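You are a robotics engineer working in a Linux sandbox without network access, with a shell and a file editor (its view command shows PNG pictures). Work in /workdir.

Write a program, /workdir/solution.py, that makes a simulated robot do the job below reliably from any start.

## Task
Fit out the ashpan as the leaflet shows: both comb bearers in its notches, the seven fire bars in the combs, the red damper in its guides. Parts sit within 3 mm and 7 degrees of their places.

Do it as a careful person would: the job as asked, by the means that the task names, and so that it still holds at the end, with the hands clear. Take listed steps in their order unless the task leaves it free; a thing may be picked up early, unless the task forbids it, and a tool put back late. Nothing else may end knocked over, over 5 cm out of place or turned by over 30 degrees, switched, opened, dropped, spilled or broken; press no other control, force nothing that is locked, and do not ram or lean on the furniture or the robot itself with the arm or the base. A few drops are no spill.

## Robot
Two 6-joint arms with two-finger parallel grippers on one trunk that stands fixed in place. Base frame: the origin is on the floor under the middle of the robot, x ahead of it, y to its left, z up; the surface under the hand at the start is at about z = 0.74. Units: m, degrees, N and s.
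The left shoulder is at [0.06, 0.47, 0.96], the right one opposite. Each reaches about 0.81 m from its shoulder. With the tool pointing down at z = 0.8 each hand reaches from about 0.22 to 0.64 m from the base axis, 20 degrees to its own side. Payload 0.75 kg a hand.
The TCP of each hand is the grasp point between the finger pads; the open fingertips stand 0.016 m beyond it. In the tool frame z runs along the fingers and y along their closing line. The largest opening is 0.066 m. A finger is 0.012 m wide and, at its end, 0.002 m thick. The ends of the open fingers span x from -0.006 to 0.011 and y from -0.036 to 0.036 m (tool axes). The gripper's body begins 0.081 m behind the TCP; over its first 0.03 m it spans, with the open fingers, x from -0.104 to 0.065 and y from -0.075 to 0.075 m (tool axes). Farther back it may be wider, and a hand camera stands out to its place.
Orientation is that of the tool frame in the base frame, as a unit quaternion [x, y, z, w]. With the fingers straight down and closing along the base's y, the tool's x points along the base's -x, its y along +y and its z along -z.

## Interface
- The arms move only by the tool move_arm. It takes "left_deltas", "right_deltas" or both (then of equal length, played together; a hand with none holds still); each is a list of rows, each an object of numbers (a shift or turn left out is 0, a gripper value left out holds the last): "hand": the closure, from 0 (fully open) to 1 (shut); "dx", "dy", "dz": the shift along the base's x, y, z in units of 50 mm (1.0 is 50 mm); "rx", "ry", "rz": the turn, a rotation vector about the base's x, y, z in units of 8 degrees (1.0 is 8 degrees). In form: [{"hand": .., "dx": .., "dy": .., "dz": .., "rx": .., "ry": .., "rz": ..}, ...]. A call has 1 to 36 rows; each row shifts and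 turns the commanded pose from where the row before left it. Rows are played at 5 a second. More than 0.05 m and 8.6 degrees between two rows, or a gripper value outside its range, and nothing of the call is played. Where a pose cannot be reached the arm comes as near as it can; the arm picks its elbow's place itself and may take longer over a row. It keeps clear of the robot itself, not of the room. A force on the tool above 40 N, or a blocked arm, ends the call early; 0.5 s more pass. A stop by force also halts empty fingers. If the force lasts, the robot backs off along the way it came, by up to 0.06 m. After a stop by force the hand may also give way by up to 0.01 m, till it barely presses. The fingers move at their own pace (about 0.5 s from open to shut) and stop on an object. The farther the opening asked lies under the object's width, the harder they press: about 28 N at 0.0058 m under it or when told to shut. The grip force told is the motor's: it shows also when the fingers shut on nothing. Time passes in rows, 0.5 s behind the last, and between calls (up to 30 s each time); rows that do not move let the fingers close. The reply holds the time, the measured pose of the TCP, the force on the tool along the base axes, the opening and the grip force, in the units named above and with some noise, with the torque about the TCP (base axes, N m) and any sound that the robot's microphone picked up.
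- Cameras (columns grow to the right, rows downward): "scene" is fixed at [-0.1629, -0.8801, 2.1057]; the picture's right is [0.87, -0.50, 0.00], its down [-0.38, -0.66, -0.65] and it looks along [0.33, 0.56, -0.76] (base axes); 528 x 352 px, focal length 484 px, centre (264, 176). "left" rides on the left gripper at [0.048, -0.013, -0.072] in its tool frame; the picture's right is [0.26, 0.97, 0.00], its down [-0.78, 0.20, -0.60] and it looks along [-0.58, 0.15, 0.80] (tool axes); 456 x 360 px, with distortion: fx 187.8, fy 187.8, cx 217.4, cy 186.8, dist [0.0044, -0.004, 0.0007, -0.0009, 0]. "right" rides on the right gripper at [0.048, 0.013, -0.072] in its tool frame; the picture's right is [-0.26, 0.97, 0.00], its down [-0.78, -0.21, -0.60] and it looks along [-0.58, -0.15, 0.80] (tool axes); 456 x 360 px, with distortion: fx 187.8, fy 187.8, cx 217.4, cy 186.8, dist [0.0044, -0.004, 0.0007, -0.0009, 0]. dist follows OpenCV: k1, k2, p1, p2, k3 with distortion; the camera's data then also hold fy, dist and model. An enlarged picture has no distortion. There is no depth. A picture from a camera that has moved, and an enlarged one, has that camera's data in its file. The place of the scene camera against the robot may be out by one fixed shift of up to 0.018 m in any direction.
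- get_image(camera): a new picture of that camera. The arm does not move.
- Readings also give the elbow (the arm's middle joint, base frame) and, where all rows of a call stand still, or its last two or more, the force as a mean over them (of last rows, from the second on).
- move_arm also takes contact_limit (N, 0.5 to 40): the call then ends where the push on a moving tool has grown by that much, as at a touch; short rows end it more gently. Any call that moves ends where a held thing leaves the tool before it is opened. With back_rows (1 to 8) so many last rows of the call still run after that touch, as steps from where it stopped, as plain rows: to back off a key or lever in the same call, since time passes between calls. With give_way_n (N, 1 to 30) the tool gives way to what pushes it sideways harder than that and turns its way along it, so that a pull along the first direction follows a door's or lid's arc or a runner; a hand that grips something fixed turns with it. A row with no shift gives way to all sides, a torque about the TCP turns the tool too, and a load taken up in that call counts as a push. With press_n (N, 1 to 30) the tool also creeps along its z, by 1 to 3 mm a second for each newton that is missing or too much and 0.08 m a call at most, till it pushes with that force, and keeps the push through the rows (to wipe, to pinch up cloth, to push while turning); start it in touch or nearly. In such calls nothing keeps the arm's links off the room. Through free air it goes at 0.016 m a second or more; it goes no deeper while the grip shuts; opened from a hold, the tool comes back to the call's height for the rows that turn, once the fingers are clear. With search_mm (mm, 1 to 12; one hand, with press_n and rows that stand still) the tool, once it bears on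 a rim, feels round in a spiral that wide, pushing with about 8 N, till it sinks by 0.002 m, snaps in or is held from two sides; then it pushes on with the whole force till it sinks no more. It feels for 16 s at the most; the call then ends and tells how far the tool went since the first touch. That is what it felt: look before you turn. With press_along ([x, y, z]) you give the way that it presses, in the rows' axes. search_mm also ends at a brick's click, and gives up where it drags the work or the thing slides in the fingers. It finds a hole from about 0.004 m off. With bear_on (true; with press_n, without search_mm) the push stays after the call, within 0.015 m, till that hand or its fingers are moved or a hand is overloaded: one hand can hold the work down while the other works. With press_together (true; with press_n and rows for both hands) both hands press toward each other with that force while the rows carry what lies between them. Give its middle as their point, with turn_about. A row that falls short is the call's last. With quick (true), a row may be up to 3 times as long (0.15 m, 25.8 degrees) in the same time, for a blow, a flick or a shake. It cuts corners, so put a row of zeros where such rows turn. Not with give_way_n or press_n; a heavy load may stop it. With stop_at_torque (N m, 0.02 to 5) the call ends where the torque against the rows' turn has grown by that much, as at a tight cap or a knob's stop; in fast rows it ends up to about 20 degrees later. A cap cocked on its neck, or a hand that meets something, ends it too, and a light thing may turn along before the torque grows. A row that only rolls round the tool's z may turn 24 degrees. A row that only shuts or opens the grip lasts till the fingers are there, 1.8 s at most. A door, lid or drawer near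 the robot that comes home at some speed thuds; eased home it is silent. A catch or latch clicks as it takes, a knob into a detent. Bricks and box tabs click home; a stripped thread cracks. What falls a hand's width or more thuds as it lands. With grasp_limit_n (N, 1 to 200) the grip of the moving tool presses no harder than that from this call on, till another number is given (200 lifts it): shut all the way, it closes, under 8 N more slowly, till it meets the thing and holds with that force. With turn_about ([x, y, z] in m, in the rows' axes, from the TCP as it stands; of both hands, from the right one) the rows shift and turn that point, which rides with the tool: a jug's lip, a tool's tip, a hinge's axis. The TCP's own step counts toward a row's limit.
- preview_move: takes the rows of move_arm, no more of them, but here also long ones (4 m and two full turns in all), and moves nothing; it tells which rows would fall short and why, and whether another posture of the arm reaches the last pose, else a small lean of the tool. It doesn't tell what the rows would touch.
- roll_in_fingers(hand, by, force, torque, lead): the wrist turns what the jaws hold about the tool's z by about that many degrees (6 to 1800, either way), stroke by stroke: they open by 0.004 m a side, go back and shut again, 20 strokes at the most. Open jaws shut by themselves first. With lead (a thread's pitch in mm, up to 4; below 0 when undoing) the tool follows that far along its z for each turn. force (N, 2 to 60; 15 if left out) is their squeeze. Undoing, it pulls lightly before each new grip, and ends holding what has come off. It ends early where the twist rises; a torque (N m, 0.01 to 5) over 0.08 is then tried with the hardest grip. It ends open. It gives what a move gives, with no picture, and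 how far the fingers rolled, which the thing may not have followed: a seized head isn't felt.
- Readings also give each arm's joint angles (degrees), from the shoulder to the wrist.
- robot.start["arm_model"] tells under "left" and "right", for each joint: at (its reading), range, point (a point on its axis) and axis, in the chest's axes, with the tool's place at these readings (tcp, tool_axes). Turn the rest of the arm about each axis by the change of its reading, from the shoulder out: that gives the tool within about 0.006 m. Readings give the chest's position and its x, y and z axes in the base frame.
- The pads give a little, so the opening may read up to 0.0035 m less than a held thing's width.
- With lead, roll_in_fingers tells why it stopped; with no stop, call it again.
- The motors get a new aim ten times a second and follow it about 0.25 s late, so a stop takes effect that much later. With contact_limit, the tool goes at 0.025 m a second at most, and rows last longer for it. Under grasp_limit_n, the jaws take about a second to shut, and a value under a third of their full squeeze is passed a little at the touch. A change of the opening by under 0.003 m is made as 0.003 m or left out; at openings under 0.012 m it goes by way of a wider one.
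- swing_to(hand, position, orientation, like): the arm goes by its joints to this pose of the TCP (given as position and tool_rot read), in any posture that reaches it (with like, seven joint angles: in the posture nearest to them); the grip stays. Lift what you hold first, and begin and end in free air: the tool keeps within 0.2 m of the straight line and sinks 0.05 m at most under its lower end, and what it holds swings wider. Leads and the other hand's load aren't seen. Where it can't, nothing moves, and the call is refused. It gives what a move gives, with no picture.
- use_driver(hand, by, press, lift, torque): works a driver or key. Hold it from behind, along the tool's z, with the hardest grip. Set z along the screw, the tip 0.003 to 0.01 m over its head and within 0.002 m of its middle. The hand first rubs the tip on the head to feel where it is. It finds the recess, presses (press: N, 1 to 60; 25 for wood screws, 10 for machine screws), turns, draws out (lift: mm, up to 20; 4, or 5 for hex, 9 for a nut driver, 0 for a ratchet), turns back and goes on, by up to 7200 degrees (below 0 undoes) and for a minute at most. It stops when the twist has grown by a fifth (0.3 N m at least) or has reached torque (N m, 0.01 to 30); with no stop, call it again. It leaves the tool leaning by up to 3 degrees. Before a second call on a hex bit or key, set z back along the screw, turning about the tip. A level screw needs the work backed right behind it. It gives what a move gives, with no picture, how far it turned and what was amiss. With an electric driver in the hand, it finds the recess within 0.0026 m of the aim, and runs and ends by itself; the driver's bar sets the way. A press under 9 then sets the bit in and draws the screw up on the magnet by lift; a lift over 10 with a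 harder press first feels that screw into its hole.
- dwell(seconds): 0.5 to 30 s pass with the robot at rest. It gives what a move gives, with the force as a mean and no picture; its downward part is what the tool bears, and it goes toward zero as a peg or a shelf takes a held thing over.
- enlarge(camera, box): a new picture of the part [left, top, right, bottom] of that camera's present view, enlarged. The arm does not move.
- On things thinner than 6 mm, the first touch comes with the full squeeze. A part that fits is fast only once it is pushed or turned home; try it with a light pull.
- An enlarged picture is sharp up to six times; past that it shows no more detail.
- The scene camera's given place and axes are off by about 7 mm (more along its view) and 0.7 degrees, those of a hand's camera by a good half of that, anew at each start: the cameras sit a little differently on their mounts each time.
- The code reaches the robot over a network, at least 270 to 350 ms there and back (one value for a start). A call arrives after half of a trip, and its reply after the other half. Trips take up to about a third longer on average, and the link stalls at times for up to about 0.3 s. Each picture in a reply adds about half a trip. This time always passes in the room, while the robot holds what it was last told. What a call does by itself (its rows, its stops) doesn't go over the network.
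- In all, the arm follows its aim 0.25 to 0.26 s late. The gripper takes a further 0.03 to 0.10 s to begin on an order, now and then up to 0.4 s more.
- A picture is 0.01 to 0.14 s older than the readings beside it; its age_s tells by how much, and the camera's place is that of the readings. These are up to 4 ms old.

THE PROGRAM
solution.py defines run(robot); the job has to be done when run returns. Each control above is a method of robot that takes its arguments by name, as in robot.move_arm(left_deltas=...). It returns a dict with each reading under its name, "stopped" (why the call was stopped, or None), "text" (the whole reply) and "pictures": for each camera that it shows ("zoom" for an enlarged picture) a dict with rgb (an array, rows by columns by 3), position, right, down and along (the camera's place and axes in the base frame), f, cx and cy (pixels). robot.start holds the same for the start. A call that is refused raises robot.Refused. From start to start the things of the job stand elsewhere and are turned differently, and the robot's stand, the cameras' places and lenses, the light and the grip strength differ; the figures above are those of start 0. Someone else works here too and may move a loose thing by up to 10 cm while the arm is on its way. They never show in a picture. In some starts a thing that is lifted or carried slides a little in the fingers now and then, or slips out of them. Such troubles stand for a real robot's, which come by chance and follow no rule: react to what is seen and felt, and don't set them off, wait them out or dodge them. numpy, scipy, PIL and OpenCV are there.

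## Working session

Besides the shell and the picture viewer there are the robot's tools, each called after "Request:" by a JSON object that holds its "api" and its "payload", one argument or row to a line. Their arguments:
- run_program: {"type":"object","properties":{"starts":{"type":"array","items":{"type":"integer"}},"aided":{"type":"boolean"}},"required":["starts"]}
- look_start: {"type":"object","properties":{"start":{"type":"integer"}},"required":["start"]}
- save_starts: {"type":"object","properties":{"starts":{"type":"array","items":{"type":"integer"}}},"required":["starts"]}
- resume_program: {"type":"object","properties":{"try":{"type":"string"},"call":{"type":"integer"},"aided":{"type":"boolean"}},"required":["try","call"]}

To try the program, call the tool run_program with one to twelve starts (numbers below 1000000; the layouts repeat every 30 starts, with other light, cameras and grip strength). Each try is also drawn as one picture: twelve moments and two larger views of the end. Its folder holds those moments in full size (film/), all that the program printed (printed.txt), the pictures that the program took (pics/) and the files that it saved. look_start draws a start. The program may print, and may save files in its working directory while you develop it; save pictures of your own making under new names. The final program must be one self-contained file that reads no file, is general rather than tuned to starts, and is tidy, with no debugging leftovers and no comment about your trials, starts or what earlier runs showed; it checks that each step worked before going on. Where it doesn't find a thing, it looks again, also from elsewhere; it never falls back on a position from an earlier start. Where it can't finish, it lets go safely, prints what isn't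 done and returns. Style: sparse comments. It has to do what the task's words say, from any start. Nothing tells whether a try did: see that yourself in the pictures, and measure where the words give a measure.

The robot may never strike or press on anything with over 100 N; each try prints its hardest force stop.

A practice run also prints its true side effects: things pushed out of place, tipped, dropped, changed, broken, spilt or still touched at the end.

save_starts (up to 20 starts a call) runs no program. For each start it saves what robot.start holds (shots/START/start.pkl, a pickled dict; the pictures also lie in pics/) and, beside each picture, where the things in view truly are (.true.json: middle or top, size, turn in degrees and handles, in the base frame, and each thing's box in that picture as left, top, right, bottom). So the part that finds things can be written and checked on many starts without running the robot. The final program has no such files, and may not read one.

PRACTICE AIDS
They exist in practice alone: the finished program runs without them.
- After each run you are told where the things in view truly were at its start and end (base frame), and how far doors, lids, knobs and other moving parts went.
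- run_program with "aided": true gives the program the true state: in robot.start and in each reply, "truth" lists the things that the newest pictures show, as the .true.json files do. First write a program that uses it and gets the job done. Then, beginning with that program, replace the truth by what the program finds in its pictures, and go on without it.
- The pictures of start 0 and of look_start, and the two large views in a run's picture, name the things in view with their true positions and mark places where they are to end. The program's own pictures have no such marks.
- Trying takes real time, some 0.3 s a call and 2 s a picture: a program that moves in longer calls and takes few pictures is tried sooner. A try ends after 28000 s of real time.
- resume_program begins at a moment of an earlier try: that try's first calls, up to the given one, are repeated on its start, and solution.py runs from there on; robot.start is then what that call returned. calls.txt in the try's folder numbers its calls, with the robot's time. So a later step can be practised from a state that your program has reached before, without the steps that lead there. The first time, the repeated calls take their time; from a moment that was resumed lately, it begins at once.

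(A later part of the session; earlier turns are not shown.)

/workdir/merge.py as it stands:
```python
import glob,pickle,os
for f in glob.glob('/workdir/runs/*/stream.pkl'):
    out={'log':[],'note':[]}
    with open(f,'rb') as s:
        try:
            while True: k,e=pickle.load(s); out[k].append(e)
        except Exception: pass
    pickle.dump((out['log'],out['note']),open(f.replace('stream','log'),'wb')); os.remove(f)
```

```bash
cd /workdir; ls; wc -l lib/*; python3 merge.py 2>&1 | tail -3; cat lib/g_plan.py
```

```text
an1.py
an2.py
an3.py
an4.py
an5.py
an6.py
an7.py
ba2.pkl
cal1.pkl
cal1.py
cal2.py
cases.py
chk1.py
dev_ba.py
dev_ba2.py
dev_ba3.py
dev_cad.py
dev_hooks.py
dev_rect.py
dev_truth.py
devlog.py
ex.sh
fing1.py
fing2.py
hand_ov.py
insp_cases.py
layouts.py
lib
merge.py
mk.sh
mkstates.py
mktruth.py
mont.py
old020
old021_lib
old022_lib
old023_lib
old024_lib
old025_lib
old_j_job.py
ov.py
pics
plot.py
replay.py
runs
shots
sol.py
solution.py
src
st
start0
state.py
t_25.py
t_col.py
t_cover.py
t_ekf.py
t_far.py
t_find.py
t_find2.py
t_find3.py
t_gauge.py
t_hist.py
t_insp.py
t_insp2.py
t_insp3.py
t_map.py
t_moved.py
t_near.py
t_pan.py
t_plan.py
t_put.py
t_re.py
t_ref.py
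t_ref2.py
t_ref3.py
t_ref4.py
t_s11.py
t_self.py
t_shift.py
t_table.py
t_views.py
t_why.py
t_why62.py
tools_layouts.py
v
verbose.txt
x_first.py
x_second.py
x_servo.py
x_servo2.py
x_servo3.py
x_servo4.py
x_stock.py
x_survey.py
x_zoom.py
   221 lib/a_geom.py
   252 lib/b_belief.py
   179 lib/c_arm.py
   138 lib/d_rig.py
    74 lib/e_route.py
   217 lib/f_find.py
   285 lib/g_plan.py
   208 lib/h_scout.py
   373 lib/j_job.py
  1947 total


# ---------------------------------------------------------------- grips and seats

# A face to take a thing by: its roll about the long axis, where the pads bear (y, z), how much deeper the
# fingertips go, the width, and the offsets from the middle.
Face = collections.namedtuple('Face', 'roll bearing depth width offsets cost swivel', defaults=(0, 0))
FACES = {'bar': [Face(0, (0, 0), 9, 12, (0, 15, 28)), Face(180, (0, -15), 3, 9, (0, 14))]
         + [Face(roll, (0, -13.7), 3.3, 27, (0, 7)) for roll in (82, -82)],
         'bearer': [Face(0, (0, -8), 8, 8, (0, 10.5, 21, 31.5)), Face(0, (0, -5.5), 5.5, 8, (10.5, 31.5), 1),
                    Face(180, (0, -17), 7, 8, (0, 21))] + [Face(roll, (0, -12.5), 3, 25, (10.5,)) for roll in (90, -90)],
         'damper': [Face(0, (0, -6), 6, 3, (0, 8)), Face(0, (0, -31), 7, 3, (36,), 1)]
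         + [Face(roll, (0, -46), 1, 44, (32,)) for roll in (90, -90)],
         'pan': [Face(0, (89.6, 46), 6, 2.8, (0, 12, 24, 36), 0, swivel) for swivel in (0, 180)]
         + [Face(0, (79.6, 46), 6, 2.8, (0, 12, 24, 36, 48), 0, swivel) for swivel in (90, -90)]}
EASY_OFFSET = {'bar': 9, 'bearer': 20, 'damper': 25, 'pan': 100}
HOVER = 0.06


class Grip:
    """A pose of the tool on a thing. Begun with a tilt, it rolls the thing into line as the fingers shut."""

    def __init__(self, kind, face, offset, lean, yaw, tilt=0):
        self.recipe = kind, face, offset, lean, yaw
        self.roll, self.width = face.roll * DEG, (face.width + 2 * face.depth * np.sin(abs(tilt) * DEG)) * MM
        self.pinch = (pose(turn=(0, 0, face.swivel * DEG)) @ pose(np.r_[0, face.bearing] * MM, (self.roll, 0, 0))
                      @ pose(turn=(0, 0, yaw)) @ pose((-offset * MM, 0, 0), (tilt * DEG, 0, 0)))
        sunk = face.depth - 4.9 * np.sin(abs(lean) * DEG) * (0.4 if face.roll == 0 else 1)
        self.local = self.pinch @ pose(np.array([-np.tan(lean * DEG), 0, -1]) * sunk * MM) @ facing(0, lean * DEG) @ pose(-TIP)
        self.cost = (offset / EASY_OFFSET[kind]) ** 2 + ((lean - 20) / 35) ** 2 + max(0, abs(lean) - 30) / 12 + face.cost

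    def tilted(self, tilt):
        return Grip(*self.recipe, tilt)

    def moved(self, local):
        grip = copy.copy(self)
        grip.local = local
        return grip

    def outward(self, part_pose):
        return part_pose[:3, :3] @ self.pinch[:3, 2]

    def tool(self, part_pose, height=0):
        """Tool pose on a part, or that far out from the gripped face."""
        return pose(self.outward(part_pose) * height) @ part_pose @ self.local


GRIPS = {kind: [Grip(kind, face, offset, lean, yaw) for face in faces for offset in sorted({*face.offsets, *np.negative(face.offsets)})
                for yaw in (0, np.pi) for lean in (-40, -28, -15, 0, 15, 28, 40)] for kind, faces in FACES.items()}
# Ways to come down on a part: cost, tilt, spare opening and the clearance needed (mm).
APPROACHES = [(cost + abs(tilt) / 7, tilt, spare, need) for tilt in (0, 11, -11, 22, -22, 32, -32)
              for cost, spare, need in ((0, 12, 3), (1, 7, 1.5), (4, 5, 0.5))]


class Seat:
    """A part's place in the pan, and the stops (aside, up) on the way in."""
    STOPS = {'bearer': [(0, 13)], 'bar': [(0, 12)], 'damper': [(-3, 43), (0.8, 43), (0, 30)]}

    def __init__(self, pan, kind, name, place, yaw):
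        self.pan, self.kind, self.name = pan, kind, name
        self.locals = [pose(np.array(place) * MM, (0, 0, yaw + flip)) for flip in (0, np.pi)]
        self.stops = [pose((0, aside * MM, up * MM)) for aside, up in self.STOPS[kind]]
        self.hover = pose((0, 0, 0.08 if kind == 'damper' else 0.05))

    def holds(self, part, height=3 * MM):
        """Whether both ends of the part are in this place, or less than the height above it."""
        ends = part.shape.middle + np.outer((-0.75, 0.75), part.shape.high * (1, 0, 0))
        return self.pan.known and part.kind == self.kind and any(
            T[2, 2] > np.cos(10 * DEG) and (np.linalg.norm((apply(T, ends) - ends) / (3.5 * MM, 3 * MM, height), axis=1) < 1).all()
            for T in np.linalg.inv(self.pan.pose() @ np.array(self.locals)) @ part.pose())


def leaflet_order(pan):
    return ([Seat(pan, 'bearer', f'comb bearer {i + 1}', (0, y, 54.5), 0) for i, y in enumerate((-65, 65))]
            + [Seat(pan, 'bar', f'fire bar {i + 1}', (21 * (i - 3), 0, 61.8), np.pi / 2) for i in range(7)]
            + [Seat(pan, 'damper', 'damper', (0, -93.3, 71.8), 0)])


def strain(arm, *poses):
    """Cost of holding the tool at these poses; infinite where the arm can't."""
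    worst = 0
    for T in poses:
        q = arm.solve(T)
        if not arm.allows(q, 2 * DEG):
            return np.inf
        worst = max(worst, 2 * np.exp(-arm.slack(q) / (8 * DEG)).sum() + (q[3] / 1.2) ** 2)
    return worst


def hands_apart(first, second):
    if np.linalg.norm((first.pinch - second.pinch)[:3, 3]) < 0.025:
        return False
    return all(clearance(hand_solids(first.tool(np.eye(4), a), first.width + 0.012),
                         hand_solids(second.tool(np.eye(4), b), second.width + 0.012), 0.02) > 0.009
               for a, b in ((0, 0), (0, 0.03), (0.03, 0)))


class Planner:
    """Chooses arms and grips that take a part to a seat, through hand-overs if need be."""
    BEYOND = 20

    def __init__(self, rig, pan):
        self.rig, self.pan, self.pan_home = rig, pan, None
        self.variety = self.caution = 0

    def picks(self, part, T=None, dearest=np.inf):
        T = part.pose() if T is None else T
        costs = {(arm, grip): strain(arm, grip.tool(T), grip.tool(T, HOVER)) + grip.cost + self.variety * RANDOM.random()
                 for arm in self.rig.arms for grip in GRIPS[part.kind] if grip.cost < dearest and grip.outward(T)[2] > 0.55}
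        return {key: cost for key, cost in costs.items() if cost < np.inf}

    def put(self, arm, grip, seat):
        """The cost of seating a part that the arm holds by this grip, and the better way round for it."""
        pan, options = self.pan.pose(), [(np.inf, None)]
        for local in seat.locals if grip.roll == 0 else ():
            cost = strain(arm, grip.tool(pan @ local), grip.tool(pan @ seat.hover @ local))
            if cost < np.inf:
                hand = hand_solids(grip.tool(pan @ local), grip.width + 6 * MM)
                around = [thing.solid() for thing in self.rig.known() if thing.parent is None]
                if self.rig.open_room(hand) > 5 * MM and clearance(hand, around, 3 * MM) > 2 * MM:
                    options.append((cost, local))
        return min(options, key=lambda option: option[0])

    def puts(self, seat):
        costs = {(arm, grip): self.put(arm, grip, seat)[0] for arm in self.rig.arms for grip in GRIPS[seat.kind]}
        return {key: cost for key, cost in costs.items() if cost < np.inf}

    def rank(self, parts, seats):
        """The parts, led by the one for the first seat with which all seats are filled with the least trouble."""
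        picks, puts = [self.picks(part) for part in parts], [self.puts(seat) for seat in seats]
        cost = np.array([[min([15] + [pick[key] + put[key] for key in pick if key in put]) for pick in picks] for put in puts])
        cost[0] -= 100
        best = parts[linear_sum_assignment(cost)[1][0]]
        return sorted(parts, key=lambda part: part is not best)

    def gets_down(self, arm, grip, part, T, spare=12, need=3):
        """Whether the open hand gets to its grip on the part, were that at T."""
        poses = [grip.tool(T, height) for height in (0, 0.012, 0.024, 0.036, HOVER)]
        return strain(arm, *poses) < np.inf and all(
            self.rig.clear(arm, U, grip.width + spare * MM, part, (need + self.caution) * MM) for U in poses)

    def onward(self, part, puts):
        """A test of whether an arm's grip leads on to one of the puts; without puts, to the table."""
        @functools.cache
        def test(arm, grip):
            return ((arm, grip) in (puts or {}) or self.depot(arm, grip, part, puts) is not None
                    or puts and self.relay(arm, grip, part.kind, puts))
        return test

    def pick(self, part, puts):
        """Arm, grip and opening for taking a part, or None."""
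        if any(self.rig.apart(part, raised(part.pose(), height * MM), 0) < -2 * MM for height in (9, 18, 30)):
            return None
        onward = self.onward(part, puts)
        options = [(cost + (puts or {}).get(key, 8) + way[0], key, way[1:]) for key, cost in self.picks(part).items()
                   for way in APPROACHES if key[1].roll == 0 or way[1] == 0]
        for _, (arm, grip), (tilt, spare, need) in sorted(options, key=lambda option: option[0]):
            tilted = grip.tilted(tilt)
            if self.gets_down(arm, tilted, part, part.pose(), spare, need) and onward(arm, grip):
                return arm, tilted, tilted.width + spare * MM
        return None

    def depot(self, arm, grip, part, puts=None):
        """A bare patch of the table for a held part; given puts, one where it stands and can be taken by one of them."""
        if puts is not None and (grip.roll != 0 or part.kind == 'damper'):
            return None
        level, options = pose(turn=(-grip.roll, 0, 0)), []
        height = TABLE - apply(level, part.shape.cloud)[:, 2].min()
        takers = sorted(puts, key=lambda key: puts[key] + key[1].cost)[:8] if puts is not None else [(arm, grip)]
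        for x, y, yaw in itertools.product((0.26, 0.285, 0.31, 0.35, 0.42, 0.49), np.arange(-0.2, 0.4, 0.04), np.arange(12) * 30 * DEG):
            T = pose((x, y, height), (0, 0, yaw)) @ level
            cost = strain(arm, grip.tool(T))
            if cost < np.inf and self.rig.on_table(part.shape, T) and self.rig.apart(part, T, 0.03) > 0.025:
                options += [(cost + strain(a, g.tool(T)) + g.cost + abs(y), T, a, g) for a, g in takers]
        for cost, T, taker, second in sorted(options, key=lambda option: option[0]):
            if cost < np.inf and self.gets_down(arm, grip, part, T, 12, 6) and self.gets_down(taker, second, part, T, 12, 6):
                return T
        return None

    def relay(self, giver, first, kind, puts, twice=True):
        """Where to hand the part over and the taker's grip, from which it is seated or once more handed over."""
        taker = self.rig.other(giver)
        grips = [grip for grip in GRIPS[kind] if (taker, grip) in puts or twice and first.roll != 0 and grip.roll == 0]
        for second in sorted(grips, key=lambda grip: grip.cost + puts.get((taker, grip), 10)):
            meeting = self.meeting(giver, first, second) if hands_apart(first, second) else None
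            if meeting is not None and ((taker, second) in puts or self.relay(taker, second, kind, puts, False)):
                return meeting, second
        return None

    def meeting(self, giver, first, second):
        """A pose of the part in the air at which both arms can have their grips on it."""
        taker, options = self.rig.other(giver), []
        for x, yaw in itertools.product((0.34, 0.4), np.arange(12) * 30 * DEG):
            T = pose((x, 0, TABLE + 0.19), (0, 0, yaw)) @ pose(turn=(-(first.roll + second.roll) / 2, 0, 0))
            options.append((strain(giver, first.tool(T), first.tool(T, HOVER))
                            + strain(taker, second.tool(T), second.tool(T, HOVER)), T))
        for cost, T in sorted(options, key=lambda option: option[0]):
            if cost < np.inf:
                one, two = (arm.solids(arm.solve(grip.tool(T)), grip.width) for arm, grip in ((giver, first), (taker, second)))
                if clearance(one[4:], two[4:], 0.03) > 0.025 and self.rig.open_room(one[:5] + two[:5]) > 0.02:
                    return T
        return None

    # ------------------------------------------------------------ sliding things

    def trouble(self, T, seats):
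        """The cost of the hardest of these seats, were the pan at T."""
        return max(min([self.BEYOND] + [strain(arm, grip.tool(T @ seat.locals[0]), grip.tool(T @ seat.hover @ seat.locals[0])) + grip.cost
                               for arm in self.rig.arms for grip in GRIPS[seat.kind] if grip.roll == 0 and grip.cost < 3])
                   for seat in seats)

    def pull(self, seats):
        """Arm, grip and goal for sliding the pan, by a little, to where these seats are in reach; None if it should stay."""
        rig, now = self.rig, self.pan.pose()
        trouble, options = self.trouble(now, seats), []
        if trouble < (5 if self.pan_home is None else 10):
            return None
        home = now if self.pan_home is None or trouble == self.BEYOND and self.variety > 1 else self.pan_home
        for x, y, yaw in itertools.product((-15, -30, -37, -43), (-24, -12, 0, 12, 24), range(-24, 25, 6)):
            T = part_way(home, spread((x, y, 0), (0, 0, yaw)), 1)
            step = step_between(now, T)
            room = min(rig.apart(self.pan, part_way(now, step, t), 8 * MM) for t in (0.4, 0.7, 1))
            if np.hypot(x, y) < 45 and room > 2 * MM:
                cost = self.trouble(T, seats[:3] + seats[3:][-2:]) + abs(yaw) / 40 - room / (5 * MM)
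                options.append((cost, T, step))
        for _, T, step in sorted(options, key=lambda option: option[0])[:8]:
            if self.trouble(T, seats) < trouble - 1.5:
                # A sliding pan turns about its middle as if its friction lay on a ring of this radius.
                line = np.r_[step[:2], 0], 0.065 ** 2 * step[5]
                grips = [(cost + abs(np.cross(apply(now, grip.pinch[:3, 3]) - now[:3, 3], line[0])[2] - line[1])
                          / np.linalg.norm(line[0]) / (8 * MM) + (grip.pinch[:3, 3] @ now[:3, :3].T @ line[0] < 0) * 5, arm, grip)
                         for (arm, grip), cost in self.picks(self.pan).items()]
                for _, arm, grip in sorted(grips, key=lambda option: option[0])[:40]:
                    if self.gets_down(arm, grip, self.pan, now) and self.gets_down(arm, grip, self.pan, T):
                        return arm, grip, T
        return None

    def drags(self, part):
        """The shifts along which a part can be slid, shortest first."""
        rig, T, shifts = self.rig, part.pose(), []
        least = rig.apart(part, raised(T, 2 * MM), 0) - 1.5 * MM
        for angle in np.arctan2(T[1, 0], T[0, 0]) + np.r_[-3, 3, 177, 183, 0:360:30] * DEG:
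            for shift in np.arange(1, 19)[:, None] * 8 * MM * (np.cos(angle), np.sin(angle), 0):
                U = pose(shift) @ T
                if (rig.apart(part, raised(U, 2 * MM), 0) < least or rig.open_room([(part.shape, raised(U, 0.01))]) < 0
                        or not rig.on_table(part.shape, U) and shift[:2] @ (1, 2) < 0):
                    break
                shifts.append(shift)
        return sorted(shifts, key=lambda shift: np.linalg.norm(shift) + 0.01 * self.variety * RANDOM.random())

    def rescue(self, part, puts):
        """For a part that no grip gets at: arm, pose of the shut fingertips on it and the shift that frees it, or None."""
        shifts, onward = self.drags(part), self.onward(part, puts)
        for shift in shifts:
            U = pose(shift) @ part.pose()
            picks = self.picks(part, U, 9)
            if any(self.gets_down(*key, part, U) and onward(*key) for key in sorted(picks, key=picks.get)[:50]):
                # Fingertips slip a little on a bar's smooth side, so they go further where there is room.
                longer = [s for s in shifts if unit(s) @ unit(shift) > 0.9999 and np.linalg.norm(s - shift) < 0.025]
                shift = max(longer, key=np.linalg.norm) if part.kind == 'bar' else shift
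                touch = self.touch(part, shift)
                if touch:
                    return *touch, shift
        for shift in RANDOM.permutation(shifts)[:12]:
            touch = self.touch(part, shift)
            if touch:
                return *touch, shift
        return None

    def touch(self, part, shift):
        """The arm and the tool's pose with which to press on a part so that it follows the shift."""
        rig, T, options = self.rig, part.pose(), []
        for offset in np.arange(-3, 4) * 0.02:
            above = apply(T, part.shape.middle + (offset, 0, 0)) + (0, 0, 0.1)
            drop = part.shape.cast(apply(invert(T), above), -T[2:3, :3])[0]
            arm_of_force = offset * T[:3, 0]
            cost = (np.linalg.norm(np.cross(arm_of_force, unit(shift))) - 0.3 * arm_of_force @ unit(shift)) / 0.01 + (offset / 0.04) ** 2
            for arm, yaw, lean in itertools.product(rig.arms, range(0, 360, 30), (-30, -15, 0, 15, 30)) if drop < 1 else ():
                U = pose(above - (0, 0, drop - 4.9 * MM * np.sin(abs(lean) * DEG))) @ facing(yaw * DEG, lean * DEG) @ pose(-TIP)
                options.append((cost + (lean / 20) ** 2 + strain(arm, U, raised(U, HOVER), pose(shift) @ U), arm, U))
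        stops = [pose((0, 0, 0.02))] + [pose(t * shift) for t in np.linspace(0, 1, int(np.linalg.norm(shift) / 0.012) + 2)]
        for need, (cost, arm, U) in itertools.product((5, 2), sorted(options, key=lambda option: option[0])[:200]):
            if cost < np.inf and all(rig.clear(arm, stop @ U, 0, part, need * MM) for stop in stops):
                return arm, invert(T) @ U
        return None
```

```bash
cd /workdir; cat lib/j_job.py
```

```text
# ---------------------------------------------------------------- handling parts

class Handler:
    """The steps of taking and placing a part; each is checked, and a failed check is a Setback."""

    def __init__(self, rig, scout, planner):
        self.rig, self.scout, self.planner, self.pan = rig, scout, planner, scout.pan

    def confirm(self, pictures, thing, looseness):
        """Make sure that the pictures bear out a thing, if need be by letting it lie further off."""
        if support(pictures, thing, 40) < ENOUGH[thing.kind]:
            thing.loosen(looseness)
            for picture in pictures:
                self.rig.study(picture, [thing])
            if support(pictures, thing, 40) < ENOUGH[thing.kind]:
                raise Setback(f'a {thing.kind} is not where it was expected')

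    def approach(self, arm, thing, T, gap):
        """Take the open hand to a pose above a thing, and measure the thing from there."""
        if not self.rig.holder(thing):
            self.scout.park(self.rig.other(arm))
        self.rig.set_gap(arm, max(gap, 0.03))
        self.rig.go(arm, arm.solve(T))
        free = np.ones(6) if thing.kind not in FIXTURES else np.array([1, 1, 0, 0, 0, 1])
        thing.loosen(spread((1.5, 1.5, 0.3), (1, 0.3, 1)) * free)
        self.confirm([self.scout.look(arm)], thing, spread((4, 4, 2), (6, 2, 3)) * free)

    def shut_on(self, arm, part, grip, gap):
        rig = self.rig
        self.approach(arm, part, grip.tool(part.pose(), HOVER), gap)
        if gap < 0.03:
            rig.set_gap(arm, gap)
        tight = not rig.holder(part) and not rig.clear(arm, grip.tool(part.pose(), 0.02), gap, part, 6 * MM)
        for height in (0.04, 0.02, 0) if tight else (0.02, 0):
            for _ in range(3):
                goal = grip.tool(part.pose(), height)
                rig.reach(arm, goal, free=height > 0)
                miss = step_between(goal, arm.tool.pose())[:3]
                if miss @ grip.outward(part.pose()) > 5 * MM:
                    self.planner.caution = min(self.planner.caution + 1.5, 4.5)
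                    raise Setback(f'the fingers do not get down beside a {part.kind}')
                if abs(miss @ goal[:3, 1]) < 1.2 * MM and np.linalg.norm(miss) < (4 if height else 2) * MM:
                    break
        rig.set_gap(arm, 0)
        if not max(grip.tilted(0).width - 4 * MM, MM) < arm.gap < grip.width + 2.5 * MM:
            raise Setback(f'the fingers did not shut on a {part.kind}')
        self.planner.caution = 0

    def pull_pan(self, arm, grip, goal):
        rig, pan = self.rig, self.pan
        self.shut_on(arm, pan, grip, grip.width + 0.012)
        if self.planner.pan_home is None:
            self.planner.pan_home = pan.pose()
        moved = rig.slide(arm, arm.tool.pose(), goal @ invert(pan.pose()) @ arm.tool.pose())
        pan.reset(None, upright(moved @ pan.pose(), TABLE), spread((4, 4, 0.3), (0.1, 0.1, 4)))
        rig.set_gap(arm, grip.width + 0.012)
        rig.reach(arm, raised(arm.tool.pose(), HOVER), pace=0.02)

    def drag(self, arm, part, touch, shift):
        """Slide a part under the shut fingertips; the soft arm presses by being sent a little too low."""
        rig = self.rig
        self.approach(arm, part, raised(part.pose() @ touch, HOVER), 0)
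        rig.set_gap(arm, 0)
        rig.reach(arm, raised(part.pose() @ touch, 0.01))
        for depth in (3, 5, 7, 9):
            pressed = raised(part.pose() @ touch, -depth * MM)
            rig.reach(arm, pressed, pace=0.006, free=False)
            if arm.force[2] > 14:
                break
        rig.slide(arm, pressed, pose(shift) @ pressed)
        part.reset(None, pose(shift) @ part.pose(), spread(3, (6, 2, 4)))
        rig.reach(arm, raised(arm.tool.pose(), HOVER))

    def take(self, arm, part, grip, gap):
        rig, giver, straight = self.rig, self.rig.holder(part), grip.tilted(0)
        self.shut_on(arm, part, grip, gap)
        off = step_between(invert(grip.local), invert(arm.tool.pose()) @ part.pose())
        part.reset(arm.tool, pose(off[:3] * (1, 0, 1)) @ invert(straight.local), spread((1, 0.4, 1), (2, 2, 0.7)))
        arm.held, arm.grip = part, straight
        if giver:
            self.let_go(giver, arm.tool)
        else:
            rig.reach(arm, raised(arm.tool.pose(), HOVER))
        self.check_load(arm)
        if not giver and np.linalg.norm(step_between(arm.grip.local, straight.local)[3:]) > 30 * DEG:
            rig.reach(arm, raised(arm.tool.pose(), 2 * MM - HOVER), free=False)
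            part.local = invert(straight.local)
            self.let_go(arm, None)
            raise Setback(f'a {part.kind} swung down in the fingers')

    def let_go(self, arm, parent):
        part, arm.held = arm.held, None
        part.attach(parent)
        self.rig.set_gap(arm, max(arm.gap + 6 * MM, 12.5 * MM))
        self.rig.reach(arm, pose(arm.grip.outward(part.pose()) * HOVER) @ arm.tool.pose(), pace=0.02)

    def both_views(self, arm, watcher, part):
        return ([self.scout.look(watcher, part.middle())] if watcher else []) + [self.scout.look(arm)]

    def check_load(self, arm, watcher=None):
        """Measure how the part lies in the fingers, since it may slide or swing there."""
        part = arm.held
        part.loosen(spread((1.2, 0.1, 1.5), (0.5, 2, 0.2)), adjoint(arm.grip.pinch))
        pictures = self.both_views(arm, watcher, part)
        if any(support([picture], part, 60) < ENOUGH[part.kind] for picture in pictures):
            self.find_swing(arm, pictures)
        self.confirm(pictures, part, spread((4, 1, 4), (4, 5, 2)))
        arm.grip = arm.grip.moved(invert(part.local))
        return pictures

    def find_swing(self, arm, pictures):
        """Try the held part at all angles about the line through the pads, and keep the best."""
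        part, pinch, options = arm.held, arm.grip.pinch, []
        before = part.local
        part.loosen(spread((2, 0.2, 2), (1.5, 3, 0.5)), adjoint(pinch))
        for angle in np.arange(-12, 13) * 6 * DEG:
            part.local = before @ pinch @ pose(turn=(0, angle, 0)) @ invert(pinch)
            for picture in pictures:
                self.rig.study(picture, [part], trial=True)
            values, counts = np.array([picture.support.get(part, (0, 0)) for picture in pictures]).T
            options.append(((values - 0.4) @ counts ** 0.5 - 2 * abs(angle), part.local))
        part.local = max(options, key=lambda option: option[0])[1]
        for picture in pictures:
            self.rig.study(picture, [part])

    def pass_on(self, giver, seat):
        """Get the part into a better grip: by way of the table where it stands there, else from hand to hand."""
        rig, part, puts = self.rig, giver.held, self.planner.puts(seat)
        depot = self.planner.depot(giver, giver.grip, part, puts)
        relay = self.planner.relay(giver, giver.grip, part.kind, puts) if depot is None else None
        if relay is None:
            return self.set_down(giver, depot)
        meeting, grip = relay
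        self.scout.park(rig.other(giver))
        rig.go(giver, giver.solve(meeting @ invert(part.local)))
        self.check_load(giver)
        self.take(rig.other(giver), part, grip, grip.width + 0.012)

    def lower(self, arm, T, free):
        """Bring the held part to a pose, straight."""
        goal = T @ invert(arm.held.local)
        if not arm.allows(arm.solve(goal), -5 * DEG) or self.rig.open_room([(PALM, goal)]) < 0:
            raise Setback(f'the {arm.held.kind} has shifted too far in the fingers')
        self.rig.reach(arm, goal, free=free)
        if arm.tool.pose()[2, 3] > goal[2, 3] + 9 * MM:
            raise Setback(f'something is in the way of the {arm.held.kind}')

    def hover(self, arm, above, T):
        """Hold the part above the pose T, with the other hand's camera on it where that can be."""
        rig, part = self.rig, arm.held
        self.scout.park(rig.other(arm))
        rig.go(arm, arm.solve(above @ invert(part.local)))
        return self.scout.watch(rig.other(arm), T, part.shape)

    def check_both(self, arm, watcher):
        """Measure the held part, and make sure that the pan still stands under it."""
        self.confirm(self.check_load(arm, watcher), self.pan, spread((5, 5, 0), (0, 0, 3)))

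    def put(self, arm, seat, local):
        part = arm.held
        watcher = self.hover(arm, self.pan.pose() @ seat.hover @ local, self.pan.pose() @ seat.stops[0] @ local)
        self.pan.loosen(spread((1, 1, 0), (0, 0, 0.5)))
        self.check_both(arm, watcher)
        for stop in seat.stops:
            for _ in range(4):
                self.lower(arm, self.pan.pose() @ stop @ local, stop is seat.stops[0])
                self.check_both(arm, watcher)
                miss = step_between(self.pan.pose() @ stop @ local, part.pose())
                if (np.abs(miss[:3] @ part.pose()[:3, :3]) < np.array([1.8, 1.2, 2.5]) * MM).all() and (np.abs(miss[3:]) < 2.5 * DEG).all():
                    break
        for _ in range(3):
            self.lower(arm, raised(self.pan.pose() @ local, MM), False)
            self.check_both(arm, watcher)
            if seat.holds(part, 5 * MM):
                break
        else:
            raise Setback(f'{seat.name} does not go down into its place')
        self.let_go(arm, self.pan)
        part.reset(self.pan, local, spread((1.2, 0.7, 1), (3, 1, 1)))
        self.rig.set_gap(arm, 0.04)
        self.confirm(self.both_views(arm, watcher, part), part, spread(4, (6, 3, 3)))
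        if not seat.holds(part):
            raise Setback(f'{seat.name} does not sit right')

    def set_down(self, arm, T=None):
        """Stand the held part on the table, at T if that is given."""
        T = self.planner.depot(arm, arm.grip, arm.held) if T is None else T
        if T is None:
            return self.lay_down(arm)
        self.check_load(arm, self.hover(arm, raised(T, HOVER), raised(T, HOVER)))
        for height in (0.012, 0):
            self.lower(arm, raised(T, height), height > 0)
        self.let_go(arm, None)

    def lay_down(self, arm):
        """Lower the hand to a bare patch and let go; a part that hangs askew is turned back as its low end touches."""
        rig, grip = self.rig, arm.grip.tilted(0)
        T = self.planner.depot(arm, grip, arm.held)
        if T is None:
            raise Setback(f'there is no room to lay a {arm.held.kind} down')
        self.scout.park(rig.other(arm))
        rig.go(arm, arm.solve(grip.tool(T, 2 * HOVER)))
        with contextlib.suppress(Setback):
            rig.reach(arm, grip.tool(T, 2 * MM), free=False)
        if arm.held:
            arm.held.local = invert(grip.local)
            self.let_go(arm, None)

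    def back_off(self, arm):
        """After a setback: note a lost part, and draw the hand out of the work."""
        rig = self.rig
        if arm.lost_load():
            arm.held.attach(None)
            arm.held.known, arm.held = False, None
        if rig.room(arm, arm.joints.q) < 0.015:
            if arm.held is None and arm.gap < 0.05:
                rig.set_gap(arm, max(arm.gap + 5 * MM, 12.5 * MM))
            way = np.array([0, 0, 1]) if arm.held else unit(np.array([0, 0, 0.5]) - arm.tool.pose()[:3, 2])
            rig.reach(arm, pose(way * HOVER) @ arm.tool.pose(), free=False)


# ---------------------------------------------------------------- the job

class Job:
    MOST_SETBACKS, MOST_IN_A_ROW = 32, 13

    def __init__(self, robot):
        self.rig = Rig(robot)
        self.scout = Scout(self.rig)
        self.planner = Planner(self.rig, self.scout.pan)
        self.handler = Handler(self.rig, self.scout, self.planner)
        self.spot, self.surveys, self.in_a_row = None, 0, 0

    def seated(self, part):
        return not self.rig.holder(part) and any(seat.holds(part) for seat in self.scout.seats)

    def open_seats(self):
        parts = [part for part in self.rig.known() if not self.rig.holder(part)]
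        return [seat for seat in self.scout.seats if not any(map(seat.holds, parts))]

    def survey(self):
        self.surveys += 1
        return self.scout.survey((0, 25, -25)[(self.surveys - 1) % 3])

    def take_stock(self):
        """Find everything at the start; after a setback, find again what may have moved."""
        rig, scout = self.rig, self.scout
        for arm in sorted(rig.arms, key=lambda arm: not arm.lost_load()):
            if arm.lost_load():
                self.spot = arm.held.middle()
            self.handler.back_off(arm)
        if self.spot is None:
            pictures, self.spot = scout.calibrate(self.survey()), scout.pan.middle()
        else:
            near = [t for t in rig.known() if np.linalg.norm((t.middle() - self.spot)[:2]) < 0.12 and not rig.holder(t)]
            for thing in near:
                if not scout.settle(thing):
                    thing.loosen(spread((1.5, 1.5, 0), (0, 0, 0.7)) if thing.kind in FIXTURES else spread(1, (2, 0.7, 0.7)))
            pictures = scout.circle(np.r_[self.spot[:2], TABLE + 0.03], 0.25)
            for thing in near:
                if thing.kind not in FIXTURES and not self.seated(thing):
                    thing.known = support(pictures, thing, 200) > ENOUGH[thing.kind] + 0.25
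            scout.review(pictures, [thing for thing in rig.known() if thing.kind != 'rack'])
        scout.search(pictures, (1500, 800, 800, 600))
        if scout.missing():
            pictures = pictures[-30:] + self.survey()
            scout.review(pictures, rig.known())
            scout.search(pictures, (1500, 800, 400, 300, 300))
        if not scout.pan.known:
            raise Setback('the ashpan is not in sight')

    def strays(self):
        """Parts that lie loose in or on the pan."""
        return [part for part in self.rig.known() if part.kind not in FIXTURES and self.scout.in_pan(part)
                and not self.seated(part) and not self.rig.holder(part)]

    def fetch(self, seat):
        """Take a part for the seat, or a stray one off the pan; if none can be gripped, slide one clear."""
        parts, puts = self.strays(), self.planner.puts(seat)
        if not puts:
            raise Setback(f'no hand reaches the place of {seat.name}')
        if not parts:
            parts = [part for part in self.rig.known() if part.kind == seat.kind and not self.seated(part)]
            if not parts:
                self.spot = next((t.middle() for t in self.scout.missing(seat.kind) if t.pose()[2, 3] > 0.5), self.spot)
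                raise Setback(f'no {seat.kind} is in sight')
            parts = self.planner.rank(parts, [s for s in self.open_seats() if s.kind == seat.kind])
        for part in parts:
            self.spot, plan = part.middle(), self.planner.pick(part, puts if part.kind == seat.kind else None)
            if plan:
                return self.handler.take(plan[0], part, *plan[1:])
        for part in parts:
            self.spot, plan = part.middle(), self.planner.rescue(part, puts if part.kind == seat.kind else None)
            if plan:
                self.handler.drag(plan[0], part, *plan[1:])
                self.spot = part.middle()
                raise Setback(f'a {part.kind} had to be slid clear')
        raise Setback(f'no grip takes a {seat.kind} to its seat')

    def draw_in(self):
        """Slide the pan a little nearer where some of its seats are out of reach."""
        for _ in range(2):
            plan = self.open_seats() and self.planner.pull(self.open_seats())
            if not plan:
                return
            self.spot = self.scout.pan.middle()
            self.handler.pull_pan(*plan)
            self.take_stock()

    def fit(self, seat):
        for _ in range(8):
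            arm = next((arm for arm in self.rig.arms if arm.held), None)
            if arm is None:
                self.fetch(seat)
            elif arm.held.kind != seat.kind or self.strays():
                self.handler.set_down(arm)
            else:
                local = self.planner.put(arm, arm.grip, seat)[1]
                if local is not None:
                    self.spot = self.scout.pan.middle()
                    self.handler.put(arm, seat, local)
                    self.in_a_row = self.planner.variety = 0
                    return
                self.handler.pass_on(arm, seat)
        raise Setback(f'no hand can seat {seat.name}')

    def inspect(self):
        scout = self.scout
        scout.pan.loosen(spread((1.5, 1.5, 0), (0, 0, 0.7)))
        parts = [part for part in self.rig.known() if scout.settle(part)]
        scout.review(scout.circle(scout.pan.middle(), 0.25), parts)
        if self.open_seats():
            raise Setback(f'{self.open_seats()[0].name} is not in its place')

    def work(self):
        for _ in range(self.MOST_SETBACKS):
            try:
                self.take_stock()
                if any(arm.held for arm in self.rig.arms):
                    self.fit(self.open_seats()[0])
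                self.draw_in()
                while self.open_seats():
                    self.fit(self.open_seats()[0])
                return self.inspect()
            except (Setback, self.rig.robot.Refused) as setback:
                print('Looking again:', setback)
                self.planner.variety = self.in_a_row
                self.in_a_row += 1
                if self.in_a_row == self.MOST_IN_A_ROW:
                    return

    def finish(self):
        """Let go of whatever is held, take the hands away and tell what is left undone."""
        for arm in self.rig.arms:
            try:
                self.handler.back_off(arm)
                if arm.held:
                    self.handler.lay_down(arm)
                self.scout.park(arm)
            except (Setback, self.rig.robot.Refused) as setback:
                print(f'The {arm.side} hand stays where it is:', setback)
        left = [seat.name for seat in self.open_seats()]
        print('Not done: ' + ', '.join(left) if left else 'All parts are in their places.')


def run(robot):
    job = Job(robot)
    try:
        job.work()
    finally:
        job.finish()
```

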